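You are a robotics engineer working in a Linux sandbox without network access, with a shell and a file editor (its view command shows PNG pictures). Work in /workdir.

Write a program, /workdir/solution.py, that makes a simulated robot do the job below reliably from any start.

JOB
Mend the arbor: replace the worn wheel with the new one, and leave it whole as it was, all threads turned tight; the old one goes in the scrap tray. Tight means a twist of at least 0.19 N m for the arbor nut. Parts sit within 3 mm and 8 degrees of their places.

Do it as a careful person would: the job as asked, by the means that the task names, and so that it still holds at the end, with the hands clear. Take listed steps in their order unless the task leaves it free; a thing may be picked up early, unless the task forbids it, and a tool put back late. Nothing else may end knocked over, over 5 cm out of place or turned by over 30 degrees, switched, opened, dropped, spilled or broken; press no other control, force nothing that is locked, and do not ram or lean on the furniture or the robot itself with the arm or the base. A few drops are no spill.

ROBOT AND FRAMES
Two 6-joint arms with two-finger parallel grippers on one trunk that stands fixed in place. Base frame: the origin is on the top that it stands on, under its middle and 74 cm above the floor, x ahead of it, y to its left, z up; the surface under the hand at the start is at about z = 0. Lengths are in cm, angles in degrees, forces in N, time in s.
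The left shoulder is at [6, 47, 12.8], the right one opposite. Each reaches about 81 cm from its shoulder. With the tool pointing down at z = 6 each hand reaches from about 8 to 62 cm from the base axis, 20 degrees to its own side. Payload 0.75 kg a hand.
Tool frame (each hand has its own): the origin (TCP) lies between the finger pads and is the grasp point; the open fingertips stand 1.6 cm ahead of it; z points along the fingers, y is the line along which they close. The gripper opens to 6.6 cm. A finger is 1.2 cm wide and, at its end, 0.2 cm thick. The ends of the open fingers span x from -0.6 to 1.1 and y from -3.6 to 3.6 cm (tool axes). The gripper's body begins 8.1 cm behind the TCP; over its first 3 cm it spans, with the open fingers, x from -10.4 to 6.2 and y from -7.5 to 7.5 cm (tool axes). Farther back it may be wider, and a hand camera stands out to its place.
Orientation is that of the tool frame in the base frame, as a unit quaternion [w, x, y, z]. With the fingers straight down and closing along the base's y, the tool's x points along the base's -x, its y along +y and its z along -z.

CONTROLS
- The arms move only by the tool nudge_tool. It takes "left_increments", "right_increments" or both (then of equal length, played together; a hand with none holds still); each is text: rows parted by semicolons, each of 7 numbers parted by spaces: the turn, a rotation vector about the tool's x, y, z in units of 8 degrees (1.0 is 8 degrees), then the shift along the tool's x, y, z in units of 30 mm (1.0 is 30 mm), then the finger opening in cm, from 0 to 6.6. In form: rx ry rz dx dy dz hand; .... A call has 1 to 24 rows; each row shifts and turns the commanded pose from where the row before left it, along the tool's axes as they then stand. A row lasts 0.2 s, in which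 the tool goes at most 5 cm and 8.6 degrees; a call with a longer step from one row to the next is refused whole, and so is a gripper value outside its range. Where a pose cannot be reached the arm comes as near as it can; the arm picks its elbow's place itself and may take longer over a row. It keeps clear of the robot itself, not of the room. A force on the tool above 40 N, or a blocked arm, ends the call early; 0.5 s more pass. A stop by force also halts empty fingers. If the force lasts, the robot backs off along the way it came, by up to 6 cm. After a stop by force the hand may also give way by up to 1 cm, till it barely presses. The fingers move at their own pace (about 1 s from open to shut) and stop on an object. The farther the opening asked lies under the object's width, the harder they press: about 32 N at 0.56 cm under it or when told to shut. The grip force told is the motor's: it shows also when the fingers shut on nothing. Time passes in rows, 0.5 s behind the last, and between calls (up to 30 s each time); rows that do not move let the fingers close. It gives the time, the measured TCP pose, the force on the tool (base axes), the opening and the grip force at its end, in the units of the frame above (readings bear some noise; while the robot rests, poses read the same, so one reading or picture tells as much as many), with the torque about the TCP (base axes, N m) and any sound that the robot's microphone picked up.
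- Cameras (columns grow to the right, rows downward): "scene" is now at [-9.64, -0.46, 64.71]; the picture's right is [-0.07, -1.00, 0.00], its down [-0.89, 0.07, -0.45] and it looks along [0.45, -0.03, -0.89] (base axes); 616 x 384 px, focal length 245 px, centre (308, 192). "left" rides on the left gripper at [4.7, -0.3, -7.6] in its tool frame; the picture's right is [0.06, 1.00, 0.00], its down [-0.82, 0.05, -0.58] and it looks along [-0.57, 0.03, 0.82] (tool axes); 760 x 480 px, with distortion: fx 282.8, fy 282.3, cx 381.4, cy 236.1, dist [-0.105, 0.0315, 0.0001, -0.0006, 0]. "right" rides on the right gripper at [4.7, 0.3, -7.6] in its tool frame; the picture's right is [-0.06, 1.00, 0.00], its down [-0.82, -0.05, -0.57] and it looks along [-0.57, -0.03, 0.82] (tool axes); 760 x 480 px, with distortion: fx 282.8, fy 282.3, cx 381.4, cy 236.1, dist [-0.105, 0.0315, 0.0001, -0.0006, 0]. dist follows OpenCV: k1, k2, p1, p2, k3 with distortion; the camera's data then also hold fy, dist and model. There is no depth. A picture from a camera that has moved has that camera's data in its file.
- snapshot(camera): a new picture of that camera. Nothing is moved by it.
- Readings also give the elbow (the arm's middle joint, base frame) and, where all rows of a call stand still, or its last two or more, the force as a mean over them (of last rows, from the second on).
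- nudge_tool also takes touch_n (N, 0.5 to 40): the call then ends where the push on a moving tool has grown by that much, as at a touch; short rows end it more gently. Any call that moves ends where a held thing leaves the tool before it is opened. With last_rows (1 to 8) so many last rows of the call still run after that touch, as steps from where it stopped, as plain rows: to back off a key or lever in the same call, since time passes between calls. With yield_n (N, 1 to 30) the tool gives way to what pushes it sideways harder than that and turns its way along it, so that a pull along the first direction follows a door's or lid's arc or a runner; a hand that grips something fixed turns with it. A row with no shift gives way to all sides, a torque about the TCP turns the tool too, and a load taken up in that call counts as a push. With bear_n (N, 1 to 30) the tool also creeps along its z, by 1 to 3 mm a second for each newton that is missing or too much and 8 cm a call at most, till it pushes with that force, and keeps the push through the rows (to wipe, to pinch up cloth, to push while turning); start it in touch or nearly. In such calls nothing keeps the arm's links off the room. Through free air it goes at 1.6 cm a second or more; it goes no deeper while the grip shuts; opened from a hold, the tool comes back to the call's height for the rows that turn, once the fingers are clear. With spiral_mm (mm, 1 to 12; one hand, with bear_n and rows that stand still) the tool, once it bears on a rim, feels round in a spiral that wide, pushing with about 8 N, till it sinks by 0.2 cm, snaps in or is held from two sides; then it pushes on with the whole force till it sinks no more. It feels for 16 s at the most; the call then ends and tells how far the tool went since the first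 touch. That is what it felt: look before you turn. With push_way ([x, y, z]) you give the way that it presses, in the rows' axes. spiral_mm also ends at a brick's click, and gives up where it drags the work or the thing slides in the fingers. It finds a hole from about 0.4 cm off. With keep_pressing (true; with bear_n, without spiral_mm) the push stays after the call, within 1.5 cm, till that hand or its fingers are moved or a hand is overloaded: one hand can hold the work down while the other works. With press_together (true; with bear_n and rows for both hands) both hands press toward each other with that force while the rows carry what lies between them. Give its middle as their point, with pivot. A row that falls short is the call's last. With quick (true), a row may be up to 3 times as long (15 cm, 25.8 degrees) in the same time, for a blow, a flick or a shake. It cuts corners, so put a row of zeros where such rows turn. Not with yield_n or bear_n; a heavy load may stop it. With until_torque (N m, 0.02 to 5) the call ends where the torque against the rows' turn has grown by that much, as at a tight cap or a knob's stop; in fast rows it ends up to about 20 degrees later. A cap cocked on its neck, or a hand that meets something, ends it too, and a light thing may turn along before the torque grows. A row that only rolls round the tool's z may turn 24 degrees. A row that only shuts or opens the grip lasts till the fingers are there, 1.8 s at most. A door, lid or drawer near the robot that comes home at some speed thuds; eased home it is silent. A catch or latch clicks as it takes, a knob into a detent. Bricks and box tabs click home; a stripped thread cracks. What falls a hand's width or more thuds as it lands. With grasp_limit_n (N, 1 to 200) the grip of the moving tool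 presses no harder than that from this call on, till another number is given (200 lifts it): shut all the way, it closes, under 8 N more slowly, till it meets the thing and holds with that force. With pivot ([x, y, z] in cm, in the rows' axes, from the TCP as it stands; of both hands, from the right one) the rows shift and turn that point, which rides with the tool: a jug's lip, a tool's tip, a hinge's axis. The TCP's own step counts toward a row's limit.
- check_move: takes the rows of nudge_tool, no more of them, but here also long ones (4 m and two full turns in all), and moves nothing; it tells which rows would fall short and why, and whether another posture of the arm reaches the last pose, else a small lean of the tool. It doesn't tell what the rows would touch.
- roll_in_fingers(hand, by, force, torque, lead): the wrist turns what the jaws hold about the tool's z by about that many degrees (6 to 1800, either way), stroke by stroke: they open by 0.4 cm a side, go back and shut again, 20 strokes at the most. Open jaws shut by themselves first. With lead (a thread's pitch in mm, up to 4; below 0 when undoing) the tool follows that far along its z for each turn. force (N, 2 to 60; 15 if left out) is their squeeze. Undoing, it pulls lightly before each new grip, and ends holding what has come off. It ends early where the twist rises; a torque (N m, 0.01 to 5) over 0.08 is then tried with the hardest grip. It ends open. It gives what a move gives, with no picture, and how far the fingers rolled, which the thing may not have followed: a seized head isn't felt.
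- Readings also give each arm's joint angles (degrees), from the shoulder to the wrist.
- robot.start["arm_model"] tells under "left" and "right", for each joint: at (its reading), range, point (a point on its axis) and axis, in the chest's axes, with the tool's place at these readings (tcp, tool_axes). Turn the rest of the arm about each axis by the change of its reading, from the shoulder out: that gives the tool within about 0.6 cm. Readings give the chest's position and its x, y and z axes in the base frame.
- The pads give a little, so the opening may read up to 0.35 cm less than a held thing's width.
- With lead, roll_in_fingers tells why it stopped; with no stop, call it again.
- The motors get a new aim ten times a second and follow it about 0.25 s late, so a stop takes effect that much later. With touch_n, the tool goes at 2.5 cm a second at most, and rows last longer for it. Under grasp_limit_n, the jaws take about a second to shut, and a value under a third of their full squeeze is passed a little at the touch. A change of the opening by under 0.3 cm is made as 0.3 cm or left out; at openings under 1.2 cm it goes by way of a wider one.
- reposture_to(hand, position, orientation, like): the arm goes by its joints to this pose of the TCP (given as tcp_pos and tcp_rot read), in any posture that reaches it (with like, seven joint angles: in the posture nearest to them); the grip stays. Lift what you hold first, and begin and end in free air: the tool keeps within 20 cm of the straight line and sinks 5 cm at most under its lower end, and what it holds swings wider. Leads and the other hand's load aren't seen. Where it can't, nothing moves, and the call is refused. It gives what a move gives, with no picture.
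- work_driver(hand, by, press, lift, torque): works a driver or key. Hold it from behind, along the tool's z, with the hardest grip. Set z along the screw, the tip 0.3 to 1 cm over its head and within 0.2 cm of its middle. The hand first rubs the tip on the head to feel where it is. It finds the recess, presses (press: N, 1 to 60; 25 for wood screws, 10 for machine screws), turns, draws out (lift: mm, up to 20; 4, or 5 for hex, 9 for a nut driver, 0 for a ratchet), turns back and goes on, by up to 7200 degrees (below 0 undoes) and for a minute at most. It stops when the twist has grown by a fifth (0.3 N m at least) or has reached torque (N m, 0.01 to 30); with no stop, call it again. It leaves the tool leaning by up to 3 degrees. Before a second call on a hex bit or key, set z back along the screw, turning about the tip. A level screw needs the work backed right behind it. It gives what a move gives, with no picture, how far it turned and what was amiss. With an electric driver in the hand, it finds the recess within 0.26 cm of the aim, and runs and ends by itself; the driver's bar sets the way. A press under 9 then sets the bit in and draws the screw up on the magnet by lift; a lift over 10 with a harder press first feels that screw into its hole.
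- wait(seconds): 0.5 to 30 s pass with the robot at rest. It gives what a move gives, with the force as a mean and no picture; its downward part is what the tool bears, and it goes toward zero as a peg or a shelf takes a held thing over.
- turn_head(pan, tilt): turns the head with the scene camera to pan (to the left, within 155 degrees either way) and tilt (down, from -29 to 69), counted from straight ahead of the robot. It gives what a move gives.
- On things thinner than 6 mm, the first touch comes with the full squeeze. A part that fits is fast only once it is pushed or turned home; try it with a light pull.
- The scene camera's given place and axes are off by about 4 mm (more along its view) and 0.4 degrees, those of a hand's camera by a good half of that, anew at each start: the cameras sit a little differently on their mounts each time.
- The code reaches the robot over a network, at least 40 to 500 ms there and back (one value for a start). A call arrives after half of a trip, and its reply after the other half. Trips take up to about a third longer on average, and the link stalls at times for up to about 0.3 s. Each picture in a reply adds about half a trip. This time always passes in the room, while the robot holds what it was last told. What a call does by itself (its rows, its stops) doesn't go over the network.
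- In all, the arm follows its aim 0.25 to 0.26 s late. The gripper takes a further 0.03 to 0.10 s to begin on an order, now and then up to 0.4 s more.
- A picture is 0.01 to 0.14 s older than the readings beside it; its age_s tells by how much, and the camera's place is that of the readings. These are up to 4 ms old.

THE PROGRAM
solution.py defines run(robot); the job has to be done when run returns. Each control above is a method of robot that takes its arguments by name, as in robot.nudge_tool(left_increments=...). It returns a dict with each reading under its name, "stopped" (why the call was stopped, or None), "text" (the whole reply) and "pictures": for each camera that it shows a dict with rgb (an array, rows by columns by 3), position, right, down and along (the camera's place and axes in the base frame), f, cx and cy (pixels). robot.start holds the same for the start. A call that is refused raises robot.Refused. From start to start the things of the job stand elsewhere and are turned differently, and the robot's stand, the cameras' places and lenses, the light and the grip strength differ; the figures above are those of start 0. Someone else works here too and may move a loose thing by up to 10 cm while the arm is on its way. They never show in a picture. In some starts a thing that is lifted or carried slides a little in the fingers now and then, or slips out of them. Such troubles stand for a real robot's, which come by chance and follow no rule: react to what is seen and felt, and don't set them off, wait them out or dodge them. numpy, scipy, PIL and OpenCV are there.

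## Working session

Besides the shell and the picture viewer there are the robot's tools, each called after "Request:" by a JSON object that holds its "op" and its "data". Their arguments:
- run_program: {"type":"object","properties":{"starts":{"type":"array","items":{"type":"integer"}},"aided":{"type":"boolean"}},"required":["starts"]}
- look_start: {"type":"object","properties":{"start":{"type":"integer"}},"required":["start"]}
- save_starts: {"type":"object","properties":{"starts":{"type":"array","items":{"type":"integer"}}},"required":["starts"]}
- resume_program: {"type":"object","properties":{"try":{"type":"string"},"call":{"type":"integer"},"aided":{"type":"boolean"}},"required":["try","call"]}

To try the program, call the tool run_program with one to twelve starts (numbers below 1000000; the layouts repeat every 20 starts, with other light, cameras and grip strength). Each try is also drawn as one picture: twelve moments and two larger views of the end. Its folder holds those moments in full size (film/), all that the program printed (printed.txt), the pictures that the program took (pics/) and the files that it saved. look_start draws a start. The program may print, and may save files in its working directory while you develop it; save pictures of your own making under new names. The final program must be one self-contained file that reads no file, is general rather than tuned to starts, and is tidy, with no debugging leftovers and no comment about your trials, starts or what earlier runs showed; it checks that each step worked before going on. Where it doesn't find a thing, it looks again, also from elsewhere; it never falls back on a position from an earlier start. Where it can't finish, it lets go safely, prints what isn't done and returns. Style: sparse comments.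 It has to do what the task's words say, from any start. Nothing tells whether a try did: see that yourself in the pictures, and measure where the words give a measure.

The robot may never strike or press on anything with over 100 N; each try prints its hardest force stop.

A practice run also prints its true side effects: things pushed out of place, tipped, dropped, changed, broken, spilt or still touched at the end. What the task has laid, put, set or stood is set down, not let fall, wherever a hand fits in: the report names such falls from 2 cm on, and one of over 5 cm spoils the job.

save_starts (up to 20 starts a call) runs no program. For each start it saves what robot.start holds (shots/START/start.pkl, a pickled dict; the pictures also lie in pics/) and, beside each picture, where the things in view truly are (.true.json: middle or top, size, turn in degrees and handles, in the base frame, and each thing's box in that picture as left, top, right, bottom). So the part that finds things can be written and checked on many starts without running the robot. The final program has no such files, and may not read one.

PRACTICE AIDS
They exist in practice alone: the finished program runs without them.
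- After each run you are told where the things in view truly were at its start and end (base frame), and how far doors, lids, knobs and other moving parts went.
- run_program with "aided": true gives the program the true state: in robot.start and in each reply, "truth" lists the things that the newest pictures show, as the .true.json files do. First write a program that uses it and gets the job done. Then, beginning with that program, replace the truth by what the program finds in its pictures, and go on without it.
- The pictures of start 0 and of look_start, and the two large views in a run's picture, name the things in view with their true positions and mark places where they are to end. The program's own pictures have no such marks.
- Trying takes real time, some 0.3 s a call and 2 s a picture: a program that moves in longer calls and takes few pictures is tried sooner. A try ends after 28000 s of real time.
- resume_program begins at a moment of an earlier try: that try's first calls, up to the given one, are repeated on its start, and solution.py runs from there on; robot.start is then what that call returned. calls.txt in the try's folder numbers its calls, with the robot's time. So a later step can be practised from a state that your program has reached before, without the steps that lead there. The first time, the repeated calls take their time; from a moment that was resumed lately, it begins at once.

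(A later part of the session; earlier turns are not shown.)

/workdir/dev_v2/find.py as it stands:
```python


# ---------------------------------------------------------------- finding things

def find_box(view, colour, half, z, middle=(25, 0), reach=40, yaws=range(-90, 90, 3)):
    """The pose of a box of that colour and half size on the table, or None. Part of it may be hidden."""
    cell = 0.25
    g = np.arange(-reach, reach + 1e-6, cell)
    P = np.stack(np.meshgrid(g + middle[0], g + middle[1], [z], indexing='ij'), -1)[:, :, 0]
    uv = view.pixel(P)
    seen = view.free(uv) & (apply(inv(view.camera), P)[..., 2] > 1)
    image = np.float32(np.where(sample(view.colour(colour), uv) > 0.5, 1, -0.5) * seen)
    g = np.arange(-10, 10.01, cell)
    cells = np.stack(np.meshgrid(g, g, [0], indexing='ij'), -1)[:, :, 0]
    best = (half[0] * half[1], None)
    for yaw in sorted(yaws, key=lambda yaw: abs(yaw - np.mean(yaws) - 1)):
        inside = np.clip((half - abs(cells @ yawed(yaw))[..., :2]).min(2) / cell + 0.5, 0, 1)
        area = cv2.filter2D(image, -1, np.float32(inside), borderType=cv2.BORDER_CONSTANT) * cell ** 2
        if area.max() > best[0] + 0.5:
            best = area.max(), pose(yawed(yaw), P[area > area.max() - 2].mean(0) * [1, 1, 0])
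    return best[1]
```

```bash
cd /workdir; wc -l dev/core.py dev/find.py dev/parts.py dev/job.py; cat dev/job.py
```

```text
  558 dev/core.py
   21 dev/find.py
  194 dev/parts.py
  783 dev/job.py
 1556 total


# ---------------------------------------------------------------- the job

HOLD = 2.0            # height of the TCP over a held part's underside
LEANS = (-50, 38)     # how far the tool can lean at the table
PITCH = 0.175
THREAD = 1.15         # how far the nut rises till it is free
STROKE = (-125, 85)   # the tool's yaw at the ends of a stroke on the nut
TIGHT = 0.42          # N m as read, with a margin for the wrist's friction


def hand_points(opening):
    """Points on the gripper and the wrist, in the tool's frame."""
    points = [np.mgrid[-10.4:6.3:0.83, -7.5:7.6:1, -8.1:-8:1].reshape(3, -1).T, [(6.2, y, -6.8) for y in range(-2, 3)],
              np.mgrid[-10.4:6.3:16.6, -7.5:7.6:1.5, -11.1:-9:1.5].reshape(3, -1).T]
    points += [4.5 * compass(12) - z * UP for z in range(12, 25, 2)]
    for z in np.linspace(-5.5, TIP, 9):
        back, front, thick = [np.interp(z, (-5.5, -4, -2, TIP), v)
                              for v in ((-2.6, -2.1, -1.4, -0.6), (2.2, 2, 1.6, 1.1), (4.2, 4.2, 2, 0.3))]
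        points.append([(x, side * (opening / 2 + y), z) for side in (-1, 1)
                       for x in np.linspace(back, front, 3) for y in np.linspace(0, thick, 3)])
    return np.vstack(points)


def opening_for(part):
    return min(2 * part.radius + 1.5, OPEN)


def by_faces(grasp):
    """Tells whether the fingers meet a part's faces, not its rim. A grasp is the part's pose in the tool's frame."""
    return abs(grasp[1, 2]) > 0.75


def span_of(part, grasp):
    return part.height if by_faces(grasp) else 2 * part.radius


def slant_of(part, grasp):
    """By how many degrees the held part leans when the tool stands upright."""
    slant = 90 if by_faces(grasp) else np.degrees(np.arctan2(-grasp[0, 2], -grasp[2, 2]))
    return slant if part.one_way else (slant + 90) % 180 - 90


def in_fingers(part, T):
    """The pose that a part takes when the fingers close on it at T, all in the tool's frame."""
    R = T[:3, :3] if by_faces(T) else DOWN @ leaning(0, slant_of(part, T))
    return pose(R, apply(T, part.middle) * (1, 0, 1) - R @ part.middle)


def righting_lean(part, slant):
    """The tool's lean that sets a part with this slant down flat or, failing that, on its rim."""
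    sway = 0.68 * np.degrees(np.arctan(np.ptp(part.rim) / 2 / part.radius))
    for end, slack in ((0, 22), (90, sway), (-90, sway)):
        lean = np.clip(end - slant, *LEANS)
        if abs(lean + slant - end) < slack:
            return lean
    return 0


class Job:
    def __init__(self, robot):
        self.robot = robot
        self.hand = Hand(robot, 'left')
        self.arbor = self.tray = None
        self.stack = [WORN, SPACER, BLUE, FLANGE, NUT, CAP]
        self.raised = {}       # heights of parts on the shaft that are off their seats
        self.loose = {}        # poses of parts on the table
        self.tumbled = set()   # parts that may lie any way up
        self.cluttered = []
        self.tried_ways = []
        self.part = self.grasp = None

    @property
    def axis(self):
        return self.arbor[:3, 3]

    @property
    def held(self):
        return self.hand.tool @ self.grasp

    def place_of(self, part):
        return apply(self.loose[part], part.middle)

    # ------------------------------------------------------------ room to move

    def floor(self, P):
        """The height of what lies under the points: table, plate or tray."""
        level = np.zeros(len(P))
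        for T, half, z in ((self.arbor, PLATE[:2], PLATE[2]), (self.tray, TRAY[:2], TRAY_FLOOR)):
            level[(abs(apply(inv(T), P)[:, :2]) < half).all(1)] = z
        return level

    def gaps(self, P, without=None):
        """How far the points keep from each thing that stands on the table."""
        drums = [(self.axis, 1.0, SHAFT_TOP), (self.axis, 3.3, 4.4), ((0, 0), 5.5, 3), ((0, 0), 3, 70),
                 (self.hand.points[0], 11, 4), (self.hand.points[0], 7, 20)]
        drums += [(self.axis, p.radius, self.raised.get(p, p.seat) + p.height) for p in self.stack if p is not without]
        drums += [(self.place_of(p), p.radius, apply(T, p.corners)[:, 2].max()) for p, T in self.loose.items() if p is not without]
        gaps = [np.maximum(np.linalg.norm(P[:, :2] - at[:2], axis=1) - r, P[:, 2] - top) for at, r, top in drums]
        for T, size, wall in ((self.arbor, PLATE, 99), (self.tray, TRAY, 0.4)):
            outside = (abs(apply(inv(T), P)[:, :2]) - size[:2]).max(1)
            gaps.append(np.max([outside, -outside - wall, P[:, 2] - size[2] - 0.2], 0))
        # The leaflet leans back behind the arbor and whatever lies on the table.
        front = max([self.axis[0] + 10] + [self.place_of(p)[0] + p.radius + 1 for p in self.loose])
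        gaps.append(front + 0.6 * P[:, 2] - P[:, 0])
        return np.min(gaps, 1)

    def travel(self, target):
        """Goes to the target, as high on the way as need be."""
        here, points = self.hand.tool, hand_points(self.hand.width if self.part else self.hand.opening)
        if self.part:
            points = np.vstack([points, apply(self.grasp, np.vstack([self.part.corners, self.part.corners * (0.3, 0.3, 1)]))])
        poses, heights = [here] + self.hand.way(target, at=here, step=2), []
        for T in poses:
            P = apply(T, points)
            clear = (z for z in np.arange(T[2, 3], 20, 0.5) if self.gaps(P + (z - T[2, 3]) * UP).min() > 1.2)
            heights.append(next(clear, max(17, T[2, 3])))
        heights = maximum_filter1d(heights, 3) if len(poses) > 3 else np.array([max(heights)] * len(poses))
        heights = np.minimum(np.maximum.accumulate(heights), np.maximum.accumulate(heights[::-1])[::-1])
        stopped = self.hand.move(*[lifted(T, z - T[2, 3]) for T, z in zip(poses, heights)], target, step=3)
        self.check_hold()
        if stopped:
            raise Miss('the hand was stopped on its way')

    def holds(self):
        return self.part is not None and self.hand.width > span_of(self.part, self.grasp) - 0.6

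    def check_hold(self):
        if self.part and not self.holds():
            raise Miss('the %s left the fingers' % self.part.name)

    # ------------------------------------------------------------ looking

    def scene(self):
        return View(self.robot.snapshot(camera='scene')['pictures']['scene'])

    def look(self):
        """A picture from the hand, in which what it holds is found anew and then masked."""
        view = self.hand.look()
        self.check_hold()
        if self.part and not by_faces(self.grasp):
            camera, view.camera = view.camera, self.hand.mount
            grasp = find_held(view, self.part, self.grasp, self.part not in self.tumbled)
            self.grasp, view.camera = self.grasp if grasp is None else in_fingers(self.part, grasp), camera
            view.hide(apply(self.held, self.part.corners), 4)
        return view

    def arbor_model(self):
        model = [Slab('green', *PLATE)] + [Drum('bolt', 0.47, 1.45, 1.7, at) for at in BOLTS]
        model += [Drum(None, 2, 3.4, 4.4), Drum('steel', 0.8, 4.4, SHOULDER - 0.2), Drum(None, 0.6, SHOULDER, SHAFT_TOP - 0.1)]
        for part in self.stack:
            z = self.raised.get(part, part.seat)
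            shows = part in (self.stack[-1], BLUE) and z == part.seat
            model += part.model(z) if shows else [Drum(None, part.radius, z, z + part.height)]
        if CAP not in self.stack:
            model.append(Circle(0.52, SHAFT_TOP))
        return model

    def sight_arbor(self, learn=False):
        view = self.look()
        T, share, _ = fit_model(view, inv(view.camera) @ self.arbor, self.arbor_model(), 6 * UP,
                                [0.5, 0.5, 0.5, 1, 1, 1], (10, 7, 5, 3, 2, 2))
        if share > 0.45:
            view.camera = self.arbor @ inv(T)
            self.hand.sighted(view.camera, learn)
        return view

    def overviews(self):
        yield self.scene()
        for place, pan in (((22, 34), 0), ((30, 38), 20)):
            self.hand.move(over(place, 28))
            self.robot.turn_head(pan=pan, tilt=60)
            yield self.scene()
        self.hand.move(over((26, 4), 28))
        yield self.hand.look()

    def first_sight(self):
        """Finds the camera's mount and, from a rough guess, the arbor. Tells whether both were seen."""
        hand = self.hand
        if not hand.find_mount(hand.look()):
            return False
        view = hand.look()
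        model = [Slab('green', *PLATE)] + [Drum('bolt', 0.47, 1.45, 1.7, at) for at in BOLTS] + [
            Drum({BLUE: 'blue', CAP: 'yellow'}.get(p), p.radius, p.seat + p.rim[0], p.seat + p.rim[1]) for p in self.stack]
        T = inv(view.camera) @ self.arbor
        du, dv = best_shift(view, T, model, 60)
        T = pose(turn([-dv / view.f[1], du / view.f[0], 0]), (0, 0, 0)) @ T
        T, share, _ = fit_model(view, T, model, 6 * UP, [2, 2, 2, 6, 6, 6], (16, 14, 10, 7, 5, 4, 3, 2, 2))
        if share > 0.5:
            hand.sighted(self.arbor @ inv(T), True)
        return share > 0.5

    def survey(self):
        """Finds arbor, tray and new wheel, and learns how the arm's readings differ from its true pose."""
        hand, other = self.hand, Hand(self.robot, 'right')
        other.move(over((24, -36), other.tool[2, 3]))
        for view in self.overviews():
            self.arbor = find_box(view, 'green', PLATE[:2], 1.0)
            self.tray = find_box(view, 'red', TRAY[:2], 1.6)
            if self.arbor is not None and self.tray is not None:
                break
        else:
            raise Trouble('the arbor or the tray is not found')
        for T in self.spot(view, NEW, self.axis, 45)[:1]:
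            self.loose[NEW] = T
        for x, y, z in ((0, 0, 21), (2, 3, 23), (-3, -2, 22), (4, 0, 25)):
            hand.move(over(self.axis + (x, y, 0), z))
            if self.first_sight():
                break
        else:
            raise Trouble('the arbor is not seen from the hand')
        for x, y, z in ((3, 9, 18), (-5, 3, 18), (0, 0, 16.5)):
            hand.move(over(self.axis + (x, y, 0), z))
            self.sight_arbor(True)
        if NEW not in self.loose:
            self.search(NEW, self.axis + (6, 10, 0))

    def height_on_shaft(self, view, part):
        """The height of the part's underside if it is seen on the shaft, level or cocked, else None."""
        if part is not CAP:
            view.hide(apply(self.arbor, Drum(None, 0.6, part.seat + part.height + 0.8, SHAFT_TOP).corners()))
        middles = self.axis + part.middle + np.arange(part.seat - 0.1, SHAFT_TOP + 0.1, 0.05)[:, None] * UP
        cocked = [leaning(yaw, 15) for yaw in range(0, 360, 45)]
        for attitudes, lowest in (([np.eye(3)], part.seat - 0.15), (cocked, part.seat + 0.5)):
            found = [(mark, apply(T, part.middle)[2] - part.middle[2]) for mark, T in fitted(
                view, part, [(R, middles) for R in attitudes], lambda T: [0.06, 0.06, 0.2, 1, 1, 0.01], 3)
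                if mark > 0.9 and has_colour(view, T, part)]
            if found and max(found)[1] > lowest:
                return max(found)[1]
        return None

    def lying(self, view, part, allowed, most, last=None):
        attitudes = part.attitudes() if part in self.tumbled else [np.eye(3)]
        tops = [self.place_of(p) + p.height / 2 * UP for p, T in self.loose.items()
                if part in self.tumbled and p is not part and lies_flat(T)]
        return find_lying(view, part, attitudes, self.floor, tops, allowed, most, last)

    def refresh(self, view, part, doubtful=False):
        """Tells whether the loose part is seen where it is thought to lie, and corrects its pose."""
        near, tumbled = self.place_of(part), part in self.tumbled
        for mark, T in self.lying(view, part, lambda P: np.linalg.norm((P - near)[:, :2], axis=1) < 2.5,
                                  *((10, self.loose[part]) if tumbled else (1,))):
            if mark > 1.0 and has_colour(view, T, part) if tumbled or doubtful else mark > 0.8:
                self.loose[part] = T
                return True
        return False

    def candidates(self, view, part, near, reach, least=0.9):
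        """Poses, best first, in which the part may lie within reach of a place."""
        def allowed(P):
            far = [np.linalg.norm(P[:, :2] - at[:2], axis=1) for at in (near, self.axis, (0, 0), self.hand.points[0])]
            return (far[0] < reach) & (far[1] > 3) & (far[2] > 5.5) & (far[3] > 9) & (P[:, 0] < self.axis[0] + 16)

        poses = []
        for mark, T in self.lying(view, part, allowed, 20):
            if mark > least and has_colour(view, T, part) and all(np.linalg.norm(gap(T, U)[:3]) > 3 for U in poses):
                poses.append(T)
        return poses

    def remap(self, view, parts):
        """Masks the arbor and these loose parts, following those that have moved. Tells whether any has."""
        for drum in ((2.1, 3.4, 4.4), (0.8, 4.4, SHAFT_TOP)):
            view.hide(apply(self.arbor, Drum(None, *drum).corners()))
        for part in self.stack:
            view.hide(self.axis + part.seat * UP + part.corners)
        before = {p: self.place_of(p) for p in parts}
        missing = [p for p in parts if view.shows(before[p]) and not self.refresh(view, p, True)]
        for part in sorted(parts, key=lambda p: p in missing):
            if part in missing:
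                self.loose[part] = (self.candidates(view, part, before[part], 12, 1.25) + [self.loose[part]])[0]
            view.hide(apply(self.loose[part], part.corners))
        return any(np.linalg.norm(self.place_of(p) - before[p]) > 1.2 for p in parts)

    def spot(self, view, part, near, reach, on_others=False):
        self.remap(view, [p for p in self.loose if p is not part and not on_others])
        return self.candidates(view, part, near, reach)

    def lookouts(self, near):
        """Poses from which to search: first around the given place, then all over the table."""
        places = np.mgrid[3:37:11, -18:75:18].reshape(2, -1).T
        places = sorted(places, key=lambda p: np.linalg.norm(p - near[:2]))
        views = [(near, 19, yaw) for yaw in (0, -90, 75)] + [(p, 22, yaw) for yaw in (0, -110) for p in places]
        for place, z, yaw in views:
            T = over(place, z, yaw)
            if self.hand.reaches(T) and self.gaps(apply(T, hand_points(OPEN))).min() > 2:
                yield T

    def search(self, part, near):
        """Looks for a loose part till the hand hovers over it. Gives the yaw and lean for taking it."""
        lookouts = list(self.lookouts(near))
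        for k, lookout in enumerate(lookouts[:6] + lookouts):
            self.loose.pop(part, None)
            self.travel(lookout)
            for T in self.spot(self.look(), part, lookout[:3, 3], 32, on_others=6 <= k < 10)[:2]:
                self.loose[part] = T
                way = self.approach(part)
                if way:
< truncated lines 304-449 >
...      self.check_hold()
            if not stopped or hand.tool[2, 3] > SHAFT_TOP + 0.8 + HOLD:
                self.stack.remove(part)
                self.raised.pop(part, None)
                return
        raise Miss('the %s sticks on the shaft' % part.name)

    def regrip_nut(self, z, yaw):
        hand = self.hand
        self.part = None
        hand.grip(opening_for(NUT))
        hand.roll(yaw)
        hand.settle(over(self.axis, z + HOLD, yaw), 0.13, 3)
        self.close_on(NUT)

    def nut_lifts(self):
        """Tells whether the held nut follows a light pull."""
        hand, start = self.hand, self.hand.tool[2, 3]
        for _ in range(8):
            hand.move(lifted(hand.tool, 0.3))
            self.check_hold()
            if hand.force[2] < -15:
                break
            if hand.tool[2, 3] > start + 0.9:
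                return True
        return False

    def undo_nut(self, z):
        hand, free = self.hand, NUT.seat + THREAD
        while z < free + 1.5 * THREAD:
            self.regrip_nut(min(z, free), STROKE[0])
            hand.roll(STROKE[1], 22 if z > NUT.seat + 0.05 else 9)
            self.check_hold()
            z += PITCH * (STROKE[1] - STROKE[0]) / 360
            if z > free + 0.05 and self.nut_lifts():
                return
        raise Trouble('the nut does not come off')

    def take_off(self, part):
        z = self.raised.get(part, part.seat)
        self.reach_down(part, z)
        if part is NUT and z < NUT.seat + THREAD + 0.5:
            self.undo_nut(z)
        else:
            self.close_on(part)
        self.draw_off(32 if part is CAP else 15)

    # ------------------------------------------------------------ setting down

    def let_go(self, back):
        part, self.part = self.part, None
        self.hand.grip(opening_for(part))
        self.hand.move(self.hand.tool @ shift(0, 0, -back), step=1.5)

    def resting(self, place, yaw, lean):
        """The tool's pose, so turned, at which the held part comes to rest on the place."""
        R = pose(leaning(yaw, lean) @ DOWN, (0, 0, 0))
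        middle, foot = apply(R @ self.grasp, self.part.middle), self.part.rests_at(R @ self.grasp)
        tool = shift(place[0] - middle[0], place[1] - middle[1], self.floor(place[None])[0] - foot[2]) @ R
        return self.tips_clear(tool, 2 * self.part.radius, 0.1)

    def settled(self, T):
        """The pose into which the held part falls when it is let go at the pose T."""
        part = self.part
        R = leaning(bearing(T[:3, 2]), round(tilt_of(T[:3, 2]) / 90) * 90 % (360 if part.one_way else 180))
        middle = apply(T, part.middle)
        middle[2] = self.floor(middle[None])[0] - part.foot(R)[2]
        return pose(R, middle - R @ part.middle)

    def set_down(self, place, yaw, lean):
        hand, part = self.hand, self.part
        self.travel(lifted(self.resting(place, yaw, lean), 3))
        moved = self.remap(self.look(), list(self.loose))
        target = self.resting(place, yaw, lean)
        points = np.vstack([hand_points(opening_for(part)), apply(self.grasp, part.corners)])
        if moved and self.gaps(apply(target, points)).min() < 0.3:
            raise Miss('the place for the %s is taken' % part.name)
        hand.move(lifted(target, 1.0), step=1.5, touch_n=15)
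        for touch in (9, 13, 17, 21):
            self.check_hold()
            hand.move(lifted(target, -0.4), step=0.2, touch_n=touch)
            if hand.tool[2, 3] < target[2, 3] + 0.4:
                break
        self.check_hold()
        if hand.tool[2, 3] > target[2, 3] + 0.8:
            self.cluttered.append(place)
            raise Miss('something lies under the %s' % part.name)
        self.loose[part] = self.settled(self.held)
        if tilt_of(self.held[:3, 2]) > 10:
            self.tumbled.add(part)
        self.let_go(4.5)

    def free_place(self, lean, yaws):
        """A place and yaw with room to set the held part down at this lean and to take it up again."""
        part, points = self.part, hand_points(opening_for(self.part))
        ring = part.radius * compass(16) - 5 * UP
        places = np.mgrid[-25:7:1.5, 10:50:1.5, 0:1].reshape(3, -1).T + self.axis
        places = [p for p in sorted(places, key=lambda p: np.linalg.norm(p - self.axis))
                  if p[0] > 0 and all(np.linalg.norm(p - at) > 7 for at in self.cluttered)]
        for room in (1.5, 0.7):
            for place in (p for p in places if self.gaps(p + ring).min() > 2 * room):
                for yaw in yaws:
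                    tool = self.resting(place, yaw, lean)
                    after = self.settled(tool @ self.grasp)
                    again = over(place, HOLD, yaw if lies_flat(after) else bearing(after[:3, 2]), LEANS[1] * (after[2, 2] < 0.5))
                    if (all(self.gaps(apply(T, points)).min() > room for T in (tool, again)) and abs(yaw_of(again)) < 170
                            and all(self.hand.reaches(lifted(T, z)) for T in (tool, again) for z in (0, 10))):
                        return place, yaw
        raise Trouble('there is no room for the %s' % part.name)

    def park(self):
        slant = slant_of(self.part, self.grasp)
        lean = righting_lean(self.part, slant) if abs(slant) > 3 else 0
        self.set_down(*self.free_place(lean, (0,) if abs(slant) < 10 else (0, -90, -45, 45, -135, 90)), lean)

    def sight_tray(self):
        """Looks at the tray from its near side, where the held wheel doesn't hide its rim."""
        for _ in range(4):
            middle = self.tray[:3, 3]
            home = unit((self.hand.points[0] - middle) * [1, 1, 0])
            back = next((d for d in range(8, 30) if self.hand.reaches(over(middle + d * home, 17, bearing(-home)))), 30)
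            self.travel(over(middle + back * home, 11, bearing(-home)))
            yaws = np.degrees(turn_of(self.tray[:3, :3])[2]) + np.arange(-30, 31, 3)
            seen = find_box(self.look(), 'red', TRAY[:2], 1.6, middle, 22, yaws)
            if seen is None:
                seen = find_box(self.scene(), 'red', TRAY[:2], 1.6)
            if seen is not None:
                self.tray = seen
                if np.linalg.norm(seen[:3, 3] - middle) < 2:
                    return
        raise Trouble('the tray is not found')

    def tray_place(self):
        """Place, yaw and lean for setting the wheel down in the tray, leaning as little as the reach allows."""
        middle = self.tray[:3, 3]
        home = self.tray[:3, 1] * np.sign(self.tray[:3, 1] @ (self.hand.points[0] - middle))
        for lean in range(0, 31, 3):
            for offset in np.arange(0, min(lean / 4, 2.4) + 0.01, 0.6):
                way = middle + offset * home, bearing(-home), -lean
                if all(self.hand.reaches(shift(*(z * UP - 0.5 * home)) @ self.resting(*way)) for z in (0, 6)):
                    return way
        raise Trouble('the tray is out of reach')

    def in_tray(self, part):
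        return part in self.loose and self.floor(self.place_of(part)[None])[0] == TRAY_FLOOR

    def scrap(self):
        self.sight_tray()
        self.set_down(*self.tray_place())
        self.tumbled.discard(WORN)
        for _ in range(2):
            if self.refresh(self.look(), WORN) and self.in_tray(WORN):
                return
            self.hand.move(self.hand.tool @ shift(0, 0, -4))
        raise Miss('the worn wheel is not seen in the tray')

    # ------------------------------------------------------------ putting on

    def over_shaft(self, z):
        """The tool's pose that has the held part's underside on the axis at that height."""
        slant = slant_of(self.part, self.grasp)
        R = leaning(0, -slant * (abs(slant) > 2.5)) @ DOWN
        return pose(R, self.axis + z * UP - R @ self.grasp[:3, 3])

    def slide_on(self, rest):
        """Leads the held part over the end of the shaft."""
        hand, part = self.hand, self.part
        self.travel(self.over_shaft(SHAFT_TOP + 1.5))
        self.sight_arbor()
        if not self.holds_well():
            raise Miss('the %s has slid in the fingers' % part.name)
        hand.settle(self.over_shaft(SHAFT_TOP + 0.5), 0.05)
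        for _ in range(4):
            self.check_hold()
            hand.move(self.over_shaft(max(self.held[2, 3] - 1.6, rest - 0.3)), step=0.2, touch_n=8)
            self.check_hold()
            if self.held[2, 3] < SHAFT_TOP - 0.4:
                return
            hand.send([[0, 0, 0, 0, 0, 0, hand.opening]] * 2, bear_n=8, spiral_mm=4)
        raise Miss('the %s does not find the shaft' % part.name)

    def slide_down(self, rest):
        for touch in (10, 10, 13, 16, 19):
            if self.held[2, 3] < rest + 0.25:
                return
            self.hand.move(self.over_shaft(rest - 0.3), step=0.4, touch_n=touch)
            self.check_hold()
        if self.held[2, 3] > rest + 0.6:
            raise Miss('the %s sticks on the shaft' % self.part.name)

    def turn_home(self):
        """Turns the nut on in small steps to the end of the stroke. Tells whether it has come tight."""
        hand, twists = self.hand, []
        while yaw_of(hand.tool) > STROKE[0] + 2:
            hand.roll(yaw_of(hand.tool) - (2 if twists and twists[-1] > 0.6 * TIGHT else 3.6), rest=2)
            self.check_hold()
            twists.append(hand.reply['left_torque'][2])
            if twists[-1] > TIGHT or sum(t > 0.6 * TIGHT for t in twists) > 20:
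                return True
            if len(twists) > 2 and max(twists[-3:]) < 0.1:
                break
        return False

    def do_up_nut(self, z):
        hand, turned = self.hand, 0
        while turned < 360 * 2.2 * THREAD / PITCH:
            self.regrip_nut(max(z - PITCH * turned / 360, NUT.seat), STROKE[1])
            if turned < 400:
                hand.move(lifted(hand.tool, -0.15))
            for _ in range(4):
                stopped = hand.roll(STROKE[0], 15, until_torque=0.15)
                self.check_hold()
                if not stopped and hand.reply['left_torque'][2] < 0.15:
                    break
                if self.turn_home():
                    return
            turned += STROKE[1] - STROKE[0]
        raise Miss('the nut does not come tight')

    def press_cap(self):
        hand = self.hand
        for _ in range(16):
            if hand.snapped or hand.force[2] > 30:
                return
            hand.move(lifted(hand.tool, -0.2))
            self.check_hold()

    def put_on(self, part):
        rest = part.seat + {NUT: THREAD, CAP: 0.6}.get(part, 0)
        self.hand.snapped = False
        self.slide_on(rest)
        self.slide_down(rest)
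        self.stack.append(part)
        if part is NUT:
            self.do_up_nut(rest)
        if part is CAP:
            self.press_cap()
        felt, heights = self.held[2, 3], []
        self.let_go(2.5)
        for z in (self.hand.tool[2, 3], 17):
            self.hand.move(over(self.axis, z))
            heights.append(self.height_on_shaft(self.sight_arbor(), part))
            if heights[-1] is not None and heights[-1] < part.seat + 0.35:
                return
        if any(heights) or felt > part.seat + 0.4:
            raise Miss('the %s is not in its place' % part.name)

    # ------------------------------------------------------------ the whole

    def lay_aside(self):
        hand = self.hand
        on_shaft = np.linalg.norm(hand.tool[:2, 3] - self.axis[:2]) < 3
        hand.move(lifted(hand.tool, max(2, (SHAFT_TOP + 1.3 - self.held[2, 3]) * on_shaft)), step=0.7, touch_n=20)
        self.check_hold()
        self.park()

    def recover(self, part):
        """After a failed step, sets down what is still held or else finds out where the part is."""
        hand, last = self.hand, self.hand.tool[:3, 3]
        near = np.linalg.norm(last[:2] - self.axis[:2])
        if self.holds() and part not in self.stack:
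            return self.lay_aside()
        self.part = None
        self.tumbled.add(part)
        hand.grip(opening_for(part) if part in self.loose else OPEN)
        hand.move(hand.tool @ shift(0, 0, -max(17 - last[2], 0) if near < 6 else -4 * (last[2] < 8)), step=1.5)
        if part in self.loose:
            return
        if part in self.stack or near < 12 and last[2] > 6:
            self.stack = [p for p in self.stack if p is not part]
            for yaw in (0, -60):
                self.travel(over(self.axis, 17, yaw))
                z = self.height_on_shaft(self.sight_arbor(), part)
                if z is not None:
                    self.stack.append(part)
                    self.tumbled.discard(part)
                    self.raised[part] = z if z > part.seat + 0.25 else part.seat
                    return
        self.search(part, last)

    def bring(self, part, deliver):
        lost = False
        for _ in range(8):
            try:
                if lost:
                    self.recover(part)
                if self.part is None:
                    (self.take_off if part in self.stack else self.fetch)(part)
                return deliver()
            except Miss as miss:
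                print('%s; trying again' % miss)
                lost = True
        raise Trouble('the %s could not be moved' % part.name)

    def discard_worn(self):
        """Once the worn wheel is off the shaft, trouble with it needn't keep the arbor from being mended."""
        try:
            self.bring(WORN, self.scrap)
        except Trouble as trouble:
            if WORN in self.stack:
                raise
            print('Not done: set the worn wheel down in the tray (%s).' % trouble)
            if self.holds():
                self.lay_aside()
            self.part = None

    def steps(self):
        steps = [('find the arbor', self.survey)]
        steps += [('take the %s off' % p.name, partial(self.bring, p, self.park)) for p in (CAP, NUT, FLANGE, BLUE, SPACER)]
        steps += [('put the worn wheel in the tray', self.discard_worn)]
        return steps + [('put the %s on' % p.name, partial(self.bring, p, partial(self.put_on, p)))
                        for p in (NEW, SPACER, BLUE, FLANGE, NUT, CAP)]

    def withdraw(self):
        """Sets down or lets go of what is held, and takes the hand clear."""
        if self.part in self.stack:
            self.let_go(2.5)
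        elif self.part:
            try:
                self.lay_aside()
            except Miss:
                self.part = None
        self.hand.move(lifted(self.hand.tool, 2))
        self.travel(over(self.axis + (-3, 14, 0), 20))


def run(robot):
    job = Job(robot)
    steps = job.steps()
    try:
        while steps:
            steps[0][1]()
            steps.pop(0)
    except Exception as trouble:
        print('Stopped: %s. Not done: %s.' % (trouble, '; '.join(name for name, _ in steps)))
    try:
        if job.arbor is not None and job.tray is not None:
            job.withdraw()
    except Exception as trouble:
        print('The hand is not clear: %s.' % trouble)
```

```bash
cd /workdir; ls runs/030_start70; cat dev/dbg.py | head -80; cat /tmp/mv.py
```

```text
calls.txt
debug.txt
film
film.png
log.pkl
pics
printed.txt
solution.py
state_0.pkl
state_1.pkl
state_10.pkl
state_11.pkl
state_12.pkl
state_2.pkl
state_3.pkl
state_4.pkl
state_5.pkl
state_6.pkl
state_7.pkl
state_8.pkl
state_9.pkl


import pickle, os, sys, functools, re
np.set_printoptions(precision=2,suppress=True,linewidth=200)
LOG=[];TAG=[''];CALLS=[0];JOB=[None];NOW=[0.]
PARTS={p.name:p for p in (NEW,WORN,SPACER,BLUE,FLANGE,NUT,CAP)}
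class Spy:
    def __init__(s,robot): s._r=robot;s.start=robot.start;s.Refused=robot.Refused;s.last=None
    def __getattr__(s,n):
        f=getattr(s._r,n)
        def g(**k):
            r=f(**k);CALLS[0]+=1;s.last=r;NOW[0]=r.get('time',NOW[0])
            if n!='snapshot':
                keys=('time','left_','right_','chest','head','left joints','right joints','stops so far')
                x=' / '.join(x for x in r['text'].split('\n') if x and not x.startswith(keys))
                x=x.replace('the force on the tool changed by as much as was asked','touch').replace("; the commanded pose now lies on the row's line, as far along as the tool got",'')
                x=re.sub(r'stops so far: \d+, the hardest at \d+ N( / )?','',x)
                if x: print('      >> #%d'%CALLS[0],x[:260])
            elif k['camera']=='scene':
                pic=dict(r['pictures']['scene']);pic['rgb']=cv2.imencode('.jpg',pic['rgb'],[cv2.IMWRITE_JPEG_QUALITY,98])[1]
                LOG.append(dict(pic=pic,side='scene',truth=r.get('truth'),tag=TAG[0],call=CALLS[0]))
            return r
        return g
_look=Hand.look
def _dbg_look(self):
    v=_look(self);r=self.robot.last
    pic=dict(r['pictures'][self.side]); pic['rgb']=cv2.imencode('.png',pic['rgb'],[cv2.IMWRITE_PNG_COMPRESSION,1])[1]
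    j=JOB[0]
    v.rec=dict(pic=pic,side=self.side,q=self.q.copy(),tool=self.tool,mount=self.mount,given_mount=self.given_mount,width=self.width,truth=r.get('truth'),tag=TAG[0],time=NOW[0],call=CALLS[0],force=self.force)
    if j: v.rec.update(A=j.arbor,stack=[p.name for p in j.stack],part=j.part and j.part.name,grasp=j.grasp,loose={p.name:x for p,x in j.loose.items()})
    LOG.append(v.rec); self.truth=r.get('truth')
    return v
Hand.look=_dbg_look
_sighted=Hand.sighted
def _s(self,camera,learn):
    b=self.tool;_sighted(self,camera,learn);d=gap(self.tool,b);LOG[-1]['camera']=camera
    print('      sighted L%d'%(len(LOG)-1),d[:3],np.degrees(d[3:]))
Hand.sighted=_s
def show(h,t=''):
    T=h.tool;l=h.reply;j=JOB[0];o=j.axis if j and j.arbor is not None else 0
    print('    %s #%d t%.0f'%(t,CALLS[0],NOW[0]),apply(T,PAD)-o,'z',np.round(np.degrees(T[:2,2]),1),'yaw %.0f'%yaw_of(T),'F',h.force,'T',l[h.side+'_torque'],'w',h.width,'g',l[h.side+'_grip_force'])
def truth(h,*names):
    print('      truth',[(t['name'],t['centre'],t['yaw'],t['tilt']) for t in (getattr(h,'truth',0) or []) if 'centre' in t and any(n in t['name'] for n in names)])
def dump(): pickle.dump(LOG,open('log.pkl','wb'))
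def _wrap(name):
    f=getattr(Job,name)
    def g(self,*a,**k):
        old=TAG[0];TAG[0]=name+' '+' '.join(x.name for x in a if isinstance(x,Part));t=TAG[0]
        try: r=f(self,*a,**k)
        except Trouble as e: print('  !!',t,e);show(self.hand);raise
        finally: TAG[0]=old
        show(self.hand,t+(' -> %s'%(r,) if isinstance(r,(float,int,np.floating,np.bool_)) else ''));return r
    setattr(Job,name,g)
for _n in 'survey first_sight search approach pick fetch reach_down close_on draw_off set_down park scrap slide_on undo_nut nut_lifts do_up_nut press_cap turn_home slide_down recover put_on'.split():
    if hasattr(Job,_n): _wrap(_n)
def _pp(T,p,o=0): return '%s t%.0f/%.0f'%(apply(T,p.middle)-o,tilt_of(T[:3,2]),bearing(T[:3,2]))
def _after(owner,name,f):
    old=owner[name] if isinstance(owner,dict) else getattr(owner,name)
    def g(*a,**k):
        r=old(*a,**k);print('      %s L%d'%(name,len(LOG)-1),f(r,*a));return r
    if isinstance(owner,dict): owner[name]=g
    else: setattr(owner,name,g)
_after(globals(),'find_held',lambda r,v,p,e,s:'%s %s'%(p.name,r is not None and '%s slant %.1f'%(r[:3,3],slant_of(p,r))))
_after(globals(),'find_box',lambda r,v,c,*a:'%s %s'%(c,r is not None and '%s %.0f'%(r[:3,3],bearing(r[:3,0]))))
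_after(globals(),'find_lying',lambda r,v,p,*a:p.name+' '+' | '.join('%.2f c%d %s'%(m,has_colour(v,T,p),_pp(T,p,JOB[0].axis)) for m,T in r[:3]))
_after(Job,'height_on_shaft',lambda r,j,v,p:'%s %s'%(p.name,r and round(r-p.seat,2)))
_remap=Job.remap
def _rm(self,view,parts):
    b={p:self.place_of(p) for p in parts};out=sys.stdout;sys.stdout=open(os.devnull,'w')
    try: r=_remap(self,view,parts)
    finally: sys.stdout=out
    for p in parts:
        if np.linalg.norm(self.place_of(p)-b[p])>1.2: print('      REMAP L%d'%(len(LOG)-1),p.name,b[p]-self.axis,'->',_pp(self.loose[p],p,self.axis))
    return r
Job.remap=_rm
_after(Job,'best_grasp',lambda r,j,p:'%s %s'%(p.name,r and np.round(r)))
_after(Job,'free_place',lambda r,j,lean,yaws:'%s %s lean %.0f'%(r[0]-j.axis,r[1],lean))
_after(Job,'tray_place',lambda r,j:'%s %.0f lean %.0f'%(r[0]-j.tray[:3,3],r[1],r[2]))
_roll=Hand.roll
def _r(self,yaw,step=22,rest=0,**k):
exec(open('/workdir/dev/load.py').read())
import os,sys
for d in sorted(glob.glob('/workdir/runs/%s_*'%sys.argv[1])):
    L=pickle.load(open(d+'/log.pkl','rb'));A=next(l['A'] for l in L[::-1] if 'A' in l)[:3,3]
    last={};out=[]
    for k,l in enumerate(L):
        for t in (l.get('truth') or []):
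            c=t.get('centre') or t.get('middle') or t.get('top')
            if c is None: continue
            c=np.array(c)-A;n=t['name']+str(t.get('size',''))[:6]
            if n in last:
                k0,c0=last[n];dd=np.linalg.norm(c-c0)
                cur=' '.join(x.get('tag','')+' '+str(x.get('part')) for x in L[k0:k+1])
                mine=t['name'].split()[-1] if 'wheel' not in t['name'].split()[-1] else t['name']
                if (dd>0.25 and ('leaflet' in n or 'tray' in n and 'centre' in t and abs(c[2]-c0[2])<.5)) or dd>1 and c[2]<3 and c0[2]<3 and 'tray' not in n and mine not in cur: out.append('L%d-%d %s: %s %s->%s'%(k0,k,l.get('tag'),t['name'],c0[:2].round(1),c[:2].round(1)))
            last[n]=k,c
    print(os.path.basename(d),len(L),*out,sep='\n   ')
```

```bash
cd /workdir; grep -n 'class Hand' -A 235 dev/core.py
```

```text
395:class Hand:
396-    """One arm. Poses are the tool's true ones: the readings, corrected by what its camera has shown."""
397-
398-    PLAY = np.radians([0.18, 0.55, 0.42, 0.25, 0.25, 0.2])
399-
400-    def __init__(self, robot, side):
401-        self.robot, self.side = robot, side
402-        start = robot.start
403-        model = start['arm_model'][side]
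404-        chest = pose(square_up(np.array(start['chest axes']).T), start['chest position'])
405-        self.joints = [i for i, a in enumerate(model['axis']) if np.any(a)]
406-        self.points = apply(chest, model['point'])[self.joints]
407-        self.axes = unit(np.array(model['axis'], float)[self.joints]) @ chest[:3, :3].T
408-        self.home_q = np.radians(model['at'])[self.joints]
409-        self.range = np.radians(model['range'])[self.joints]
410-        self.home = chest @ pose(square_up(np.array(model['tool_axes']).T), model['tcp'])
411-        self.slack = np.zeros(6)
412-        self.snapped = False
413-        self.take(start)
414-        self.opening = min(self.width, OPEN)
415-        self.given_mount = inv(self.chain(self.q)[0]) @ View(start['pictures'][side]).given
416-        self.mount = self.given_mount
417-        self.errors = np.zeros(11)
418-        self.local = np.zeros(6)
419-        self.sightings = []
420-
421-    def chain(self, q):
422-        T, columns = np.eye(4), []
423-        for angle, point, axis in zip(q - self.home_q, self.points, self.axes):
424-            columns.append((apply(T, point), T[:3, :3] @ axis))
425-            T = T @ twist(np.r_[0, 0, 0, axis * angle], point)
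426-        T = T @ self.home
427-        points, axes = map(np.array, zip(*columns))
428-        return T, np.vstack([np.cross(axes, T[:3, 3] - points).T, axes.T])
429-
430-    def modelled(self, q, errors):
431-        """Errors: the joints' offsets, a shift of the base, and the sag of shoulder and elbow with the reach."""
432-        reach = (np.linalg.norm((self.chain(q)[0][:3, 3] - self.points[0])[:2]) - 40) / 20
433-        T, J = self.chain(q + errors[:6] + reach * np.r_[0, errors[9:], 0, 0, 0])
434-        return shift(*errors[6:9]) @ T, J
435-
436-    def true_at(self, q):
437-        T, J = self.modelled(q, self.errors)
438-        return pose(turn(self.local[3:]) @ T[:3, :3], T[:3, 3] + self.local[:3]), J
439-
440-    @staticmethod
441-    def solve(forward, T, q):
442-        weight = np.array([1, 1, 1, 20, 20, 20])
443-        for _ in range(30):
444-            now, J = forward(q)
445-            miss, J = gap(T, now) * weight, J * weight[:, None]
446-            if abs(miss).max() < 0.003:
447-                return q, True
448-            step = np.linalg.solve(J.T @ J + 0.05 * np.eye(6), J.T @ miss)
449-            q = q + step / max(1, abs(step).max() / 0.3)
450-        return q, False
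451-
452-    def reaches(self, T):
453-        q, ok = self.solve(self.true_at, T, self.home_q)
454-        return ok and (q > self.range[:, 0] + [0.1, 0.1, 0.3, 0.1, 0.1, 0.1]).all() and (q < self.range[:, 1] - 0.1).all()
455-
456-    def take(self, reply):
457-        self.reply = reply
458-        w, x, y, z = reply[self.side + '_tcp_rot']
459-        read = pose(Rotation.from_quat([x, y, z, w]).as_matrix(), reply[self.side + '_tcp_pos'])
460-        self.q = self.solve(self.chain, read, np.radians(reply[self.side + '_joint angles'])[self.joints])[0]
461-        self.width = reply[self.side + '_width']
462-        self.force = np.array(reply[self.side + '_contact_force'])
463-        self.snapped |= 'heard: snap' in reply['text']
464-
465-    @property
466-    def tool(self):
467-        return self.true_at(self.q)[0]
468-
469-    def look(self):
470-        view = View(self.robot.snapshot(camera=self.side)['pictures'][self.side])
471-        view.camera = self.tool @ self.mount
472-        block_fingers(view, inv(self.mount), self.width)
473-        return view
474-
475-    def find_mount(self, view):
476-        """Finds where the camera really sits, from the open fingers in its picture. Tells whether that worked."""
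477-        T = inv(self.given_mount)
478-        du, dv = best_shift(view, T, self.width, 16, finger_edges)
479-        T = shift(du * 10 / view.f[0], dv * 10 / view.f[1], 0) @ T
480-        T, share, _ = fit_model(view, T, self.width, self.given_mount[:3, 3], [0.6, 0.6, 0.6, 0.1, 0.1, 0.1],
481-                                (14, 10, 7, 5, 3, 2, 2), finger_edges)
482-        if share > 0.6:
483-            self.mount = inv(T)
484-        return share > 0.6
485-
486-    def sighted(self, camera, learn):
487-        """Takes in the camera's true pose as a picture has shown it."""
488-        if learn:
489-            self.sightings.append((self.q, camera))
490-            spread = np.r_[np.radians([3, 3, 3, 5, 5, 4]), 0.5, 0.5, 0.4, np.radians([0.5, 0.5])]
491-            noise = np.r_[[0.05] * 3, np.radians([0.15] * 3)]
492-            self.errors = spread * least_squares(lambda x: np.r_[np.concatenate(
493-                [gap(c @ inv(self.mount), self.modelled(q, x * spread)[0]) / noise for q, c in self.sightings]), x],
494-                self.errors / spread, max_nfev=6).x
495-        self.local = gap(camera @ inv(self.mount), self.modelled(self.q, self.errors)[0])
496-
497-    def send(self, rows, **options):
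498-        text = '; '.join(' '.join('%.4f' % v for v in row) for row in rows)
499-        self.take(self.robot.nudge_tool(**{self.side + '_increments': text}, **options))
500-        return self.reply['stopped']
501-
502-    def follow(self, poses, **options):
503-        """One row for each pose. Every joint is led ahead by its play, so that friction doesn't hold it back."""
504-        poses = list(poses)
505-        while poses:
506-            q, slack, rows = self.q, self.slack, []
507-            before = self.chain(q + slack)[0]
508-            while poses and len(rows) < 24:
509-                after, ok = self.solve(self.true_at, poses[0], q)
510-                if not ok:
511-                    raise Trouble('a place is out of reach')
512-                lead = np.clip(slack + 12 * (after - q), -self.PLAY, self.PLAY)
513-                aim = self.chain(after + lead)[0]
514-                step = inv(before) @ aim
515-                row = np.r_[np.degrees(turn_of(step[:3, :3])) / 8, step[:3, 3] / 3, self.opening]
516-                if np.linalg.norm(row[:3]) > 1.06 or np.linalg.norm(row[3:6]) > 1.6:
517-                    poses.insert(0, between(self.true_at(q)[0], poses[0], 0.5))
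518-                    continue
519-                q, slack, before = after, lead, aim
520-                rows.append(row)
521-                poses.pop(0)
522-            stopped = self.send(rows, **options)
523-            self.slack = np.zeros(6) if stopped else np.clip(q + slack - self.q, -self.PLAY, self.PLAY)
524-            if stopped:
525-                return stopped
526-        return None
527-
528-    @staticmethod
529-    def way(*targets, at, step):
530-        poses = []
531-        for T in targets:
532-            angle = max(np.degrees(np.linalg.norm(gap(T, at)[3:])), abs(yaw_of(T) - yaw_of(at)))
533-            n = int(max(np.linalg.norm(gap(T, at)[:3]) / step, angle / 7)) + 1
534-            poses += [between(at, T, i / n) for i in range(1, n + 1)]
535-            at = T
536-        return poses
537-
538-    def move(self, *targets, step=2.5, **options):
539-        return self.follow(self.way(*targets, at=self.tool, step=step), **options)
540-
541-    def settle(self, T, within=0.06, tries=5):
542-        for _ in range(tries):
543-            d = gap(T, self.tool)
544-            if np.linalg.norm(d[:2]) < within and abs(d[2]) < 2 * within and np.linalg.norm(d[3:5]) < 0.1 * within:
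545-                return True
546-            self.move(T)
547-        return False
548-
549-    def grip(self, opening, **options):
550-        self.opening = opening
551-        return self.send([[0, 0, 0, 0, 0, 0, opening]], **options)
552-
553-    def roll(self, yaw, step=22, rest=0, **options):
554-        """Turns the upright tool about the middle of the pads to that yaw."""
555-        by = yaw_of(self.tool) - yaw
556-        n = min(int(abs(by) / step) + 1, 24 - rest)
557-        rows = [[0, 0, by / n / 8, 0, 0, 0, self.opening]] * n + [[0, 0, 0, 0, 0, 0, self.opening]] * rest
558-        return self.send(rows, pivot=PAD.tolist(), **options)
```

```bash
cd /workdir; cat dev/x_res.py; cat dev/build.sh; sed -n 80,140p dev/dbg.py; grep -n 'STATE' runs/030_start70/debug.txt; grep -n 'NUT *=' dev/parts.py; cat runs/030_start70/printed.txt | tail -5
```

```text
_steps=Job.steps
def run(robot):
    out=sys.stdout;sys.stdout=open('debug.txt','w',buffering=1)
    robot=Spy(robot);j=load_job(STATE,robot)
    try: go(j)
    except Trouble as e: print('Stopped',e)
    finally: dump();sys.stdout.close();sys.stdout=out
    print(' | '.join(l.strip()[:100] for l in open('debug.txt') if 'trying again' in l or l.startswith(('Stopped','The hand'))),'t',NOW[0])
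cd /workdir; cat dev/core.py dev/find.py dev/parts.py dev/job.py dev/dbg.py dev/x.py > solution.py; python3 -m py_compile solution.py
def _r(self,yaw,step=22,rest=0,**k):
    r=_roll(self,yaw,step,rest,**k)
    if rest: print('      twist %.0f %.2f'%(yaw_of(self.tool),self.reply['left_torque'][2]))
    return r
Hand.roll=_r
def save_job(j,name):
    d=dict(j.__dict__);d.pop('robot');h=d.pop('hand')
    d['stack']=[p.name for p in j.stack];d['loose']={p.name:x for p,x in j.loose.items()};d['raised']={p.name:x for p,x in j.raised.items()};d['part']=j.part and j.part.name;d['tumbled']=[p.name for p in j.tumbled]
    pickle.dump((d,{k:v for k,v in h.__dict__.items() if k not in('robot','reply')},CALLS[0]),open('state_%s.pkl'%name,'wb'));print('STATE',name,CALLS[0])
def load_job(path,robot):
    d,hd,CALLS[0]=pickle.load(open(path,'rb'));j=Job.__new__(Job);j.__dict__.update(d);j.robot=robot
    j.stack=[PARTS[n] for n in d['stack']];j.loose={PARTS[n]:x if x.ndim==2 else shift(*x) for n,x in d['loose'].items()};j.tumbled={PARTS[n] for n in d.get('tumbled',[])};j.raised={PARTS[n]:x for n,x in d.get('raised',{}).items()};j.cluttered=d.get('cluttered',[]);j.tried_ways=[];j.part=d['part'] and PARTS[d['part']]
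    h=Hand.__new__(Hand);h.__dict__.update(hd);h.snapped=False;h.robot=robot;j.hand=h;h.take(robot.wait(seconds=.5));JOB[0]=j
    return j
11:STATE 0 11
24:STATE 1 31
49:STATE 2 138
61:STATE 3 156
73:STATE 4 175
85:STATE 5 196
100:STATE 6 218
118:STATE 7 241
134:STATE 8 266
151:STATE 9 287
168:STATE 10 309
203:STATE 11 411
224:STATE 12 443
44:NUT = Part('nut', 'black', 1.89, 1.5, 10.15, (0.68,), (0.7, 1.22), (0.55, 1.5))
 t 683.9
```

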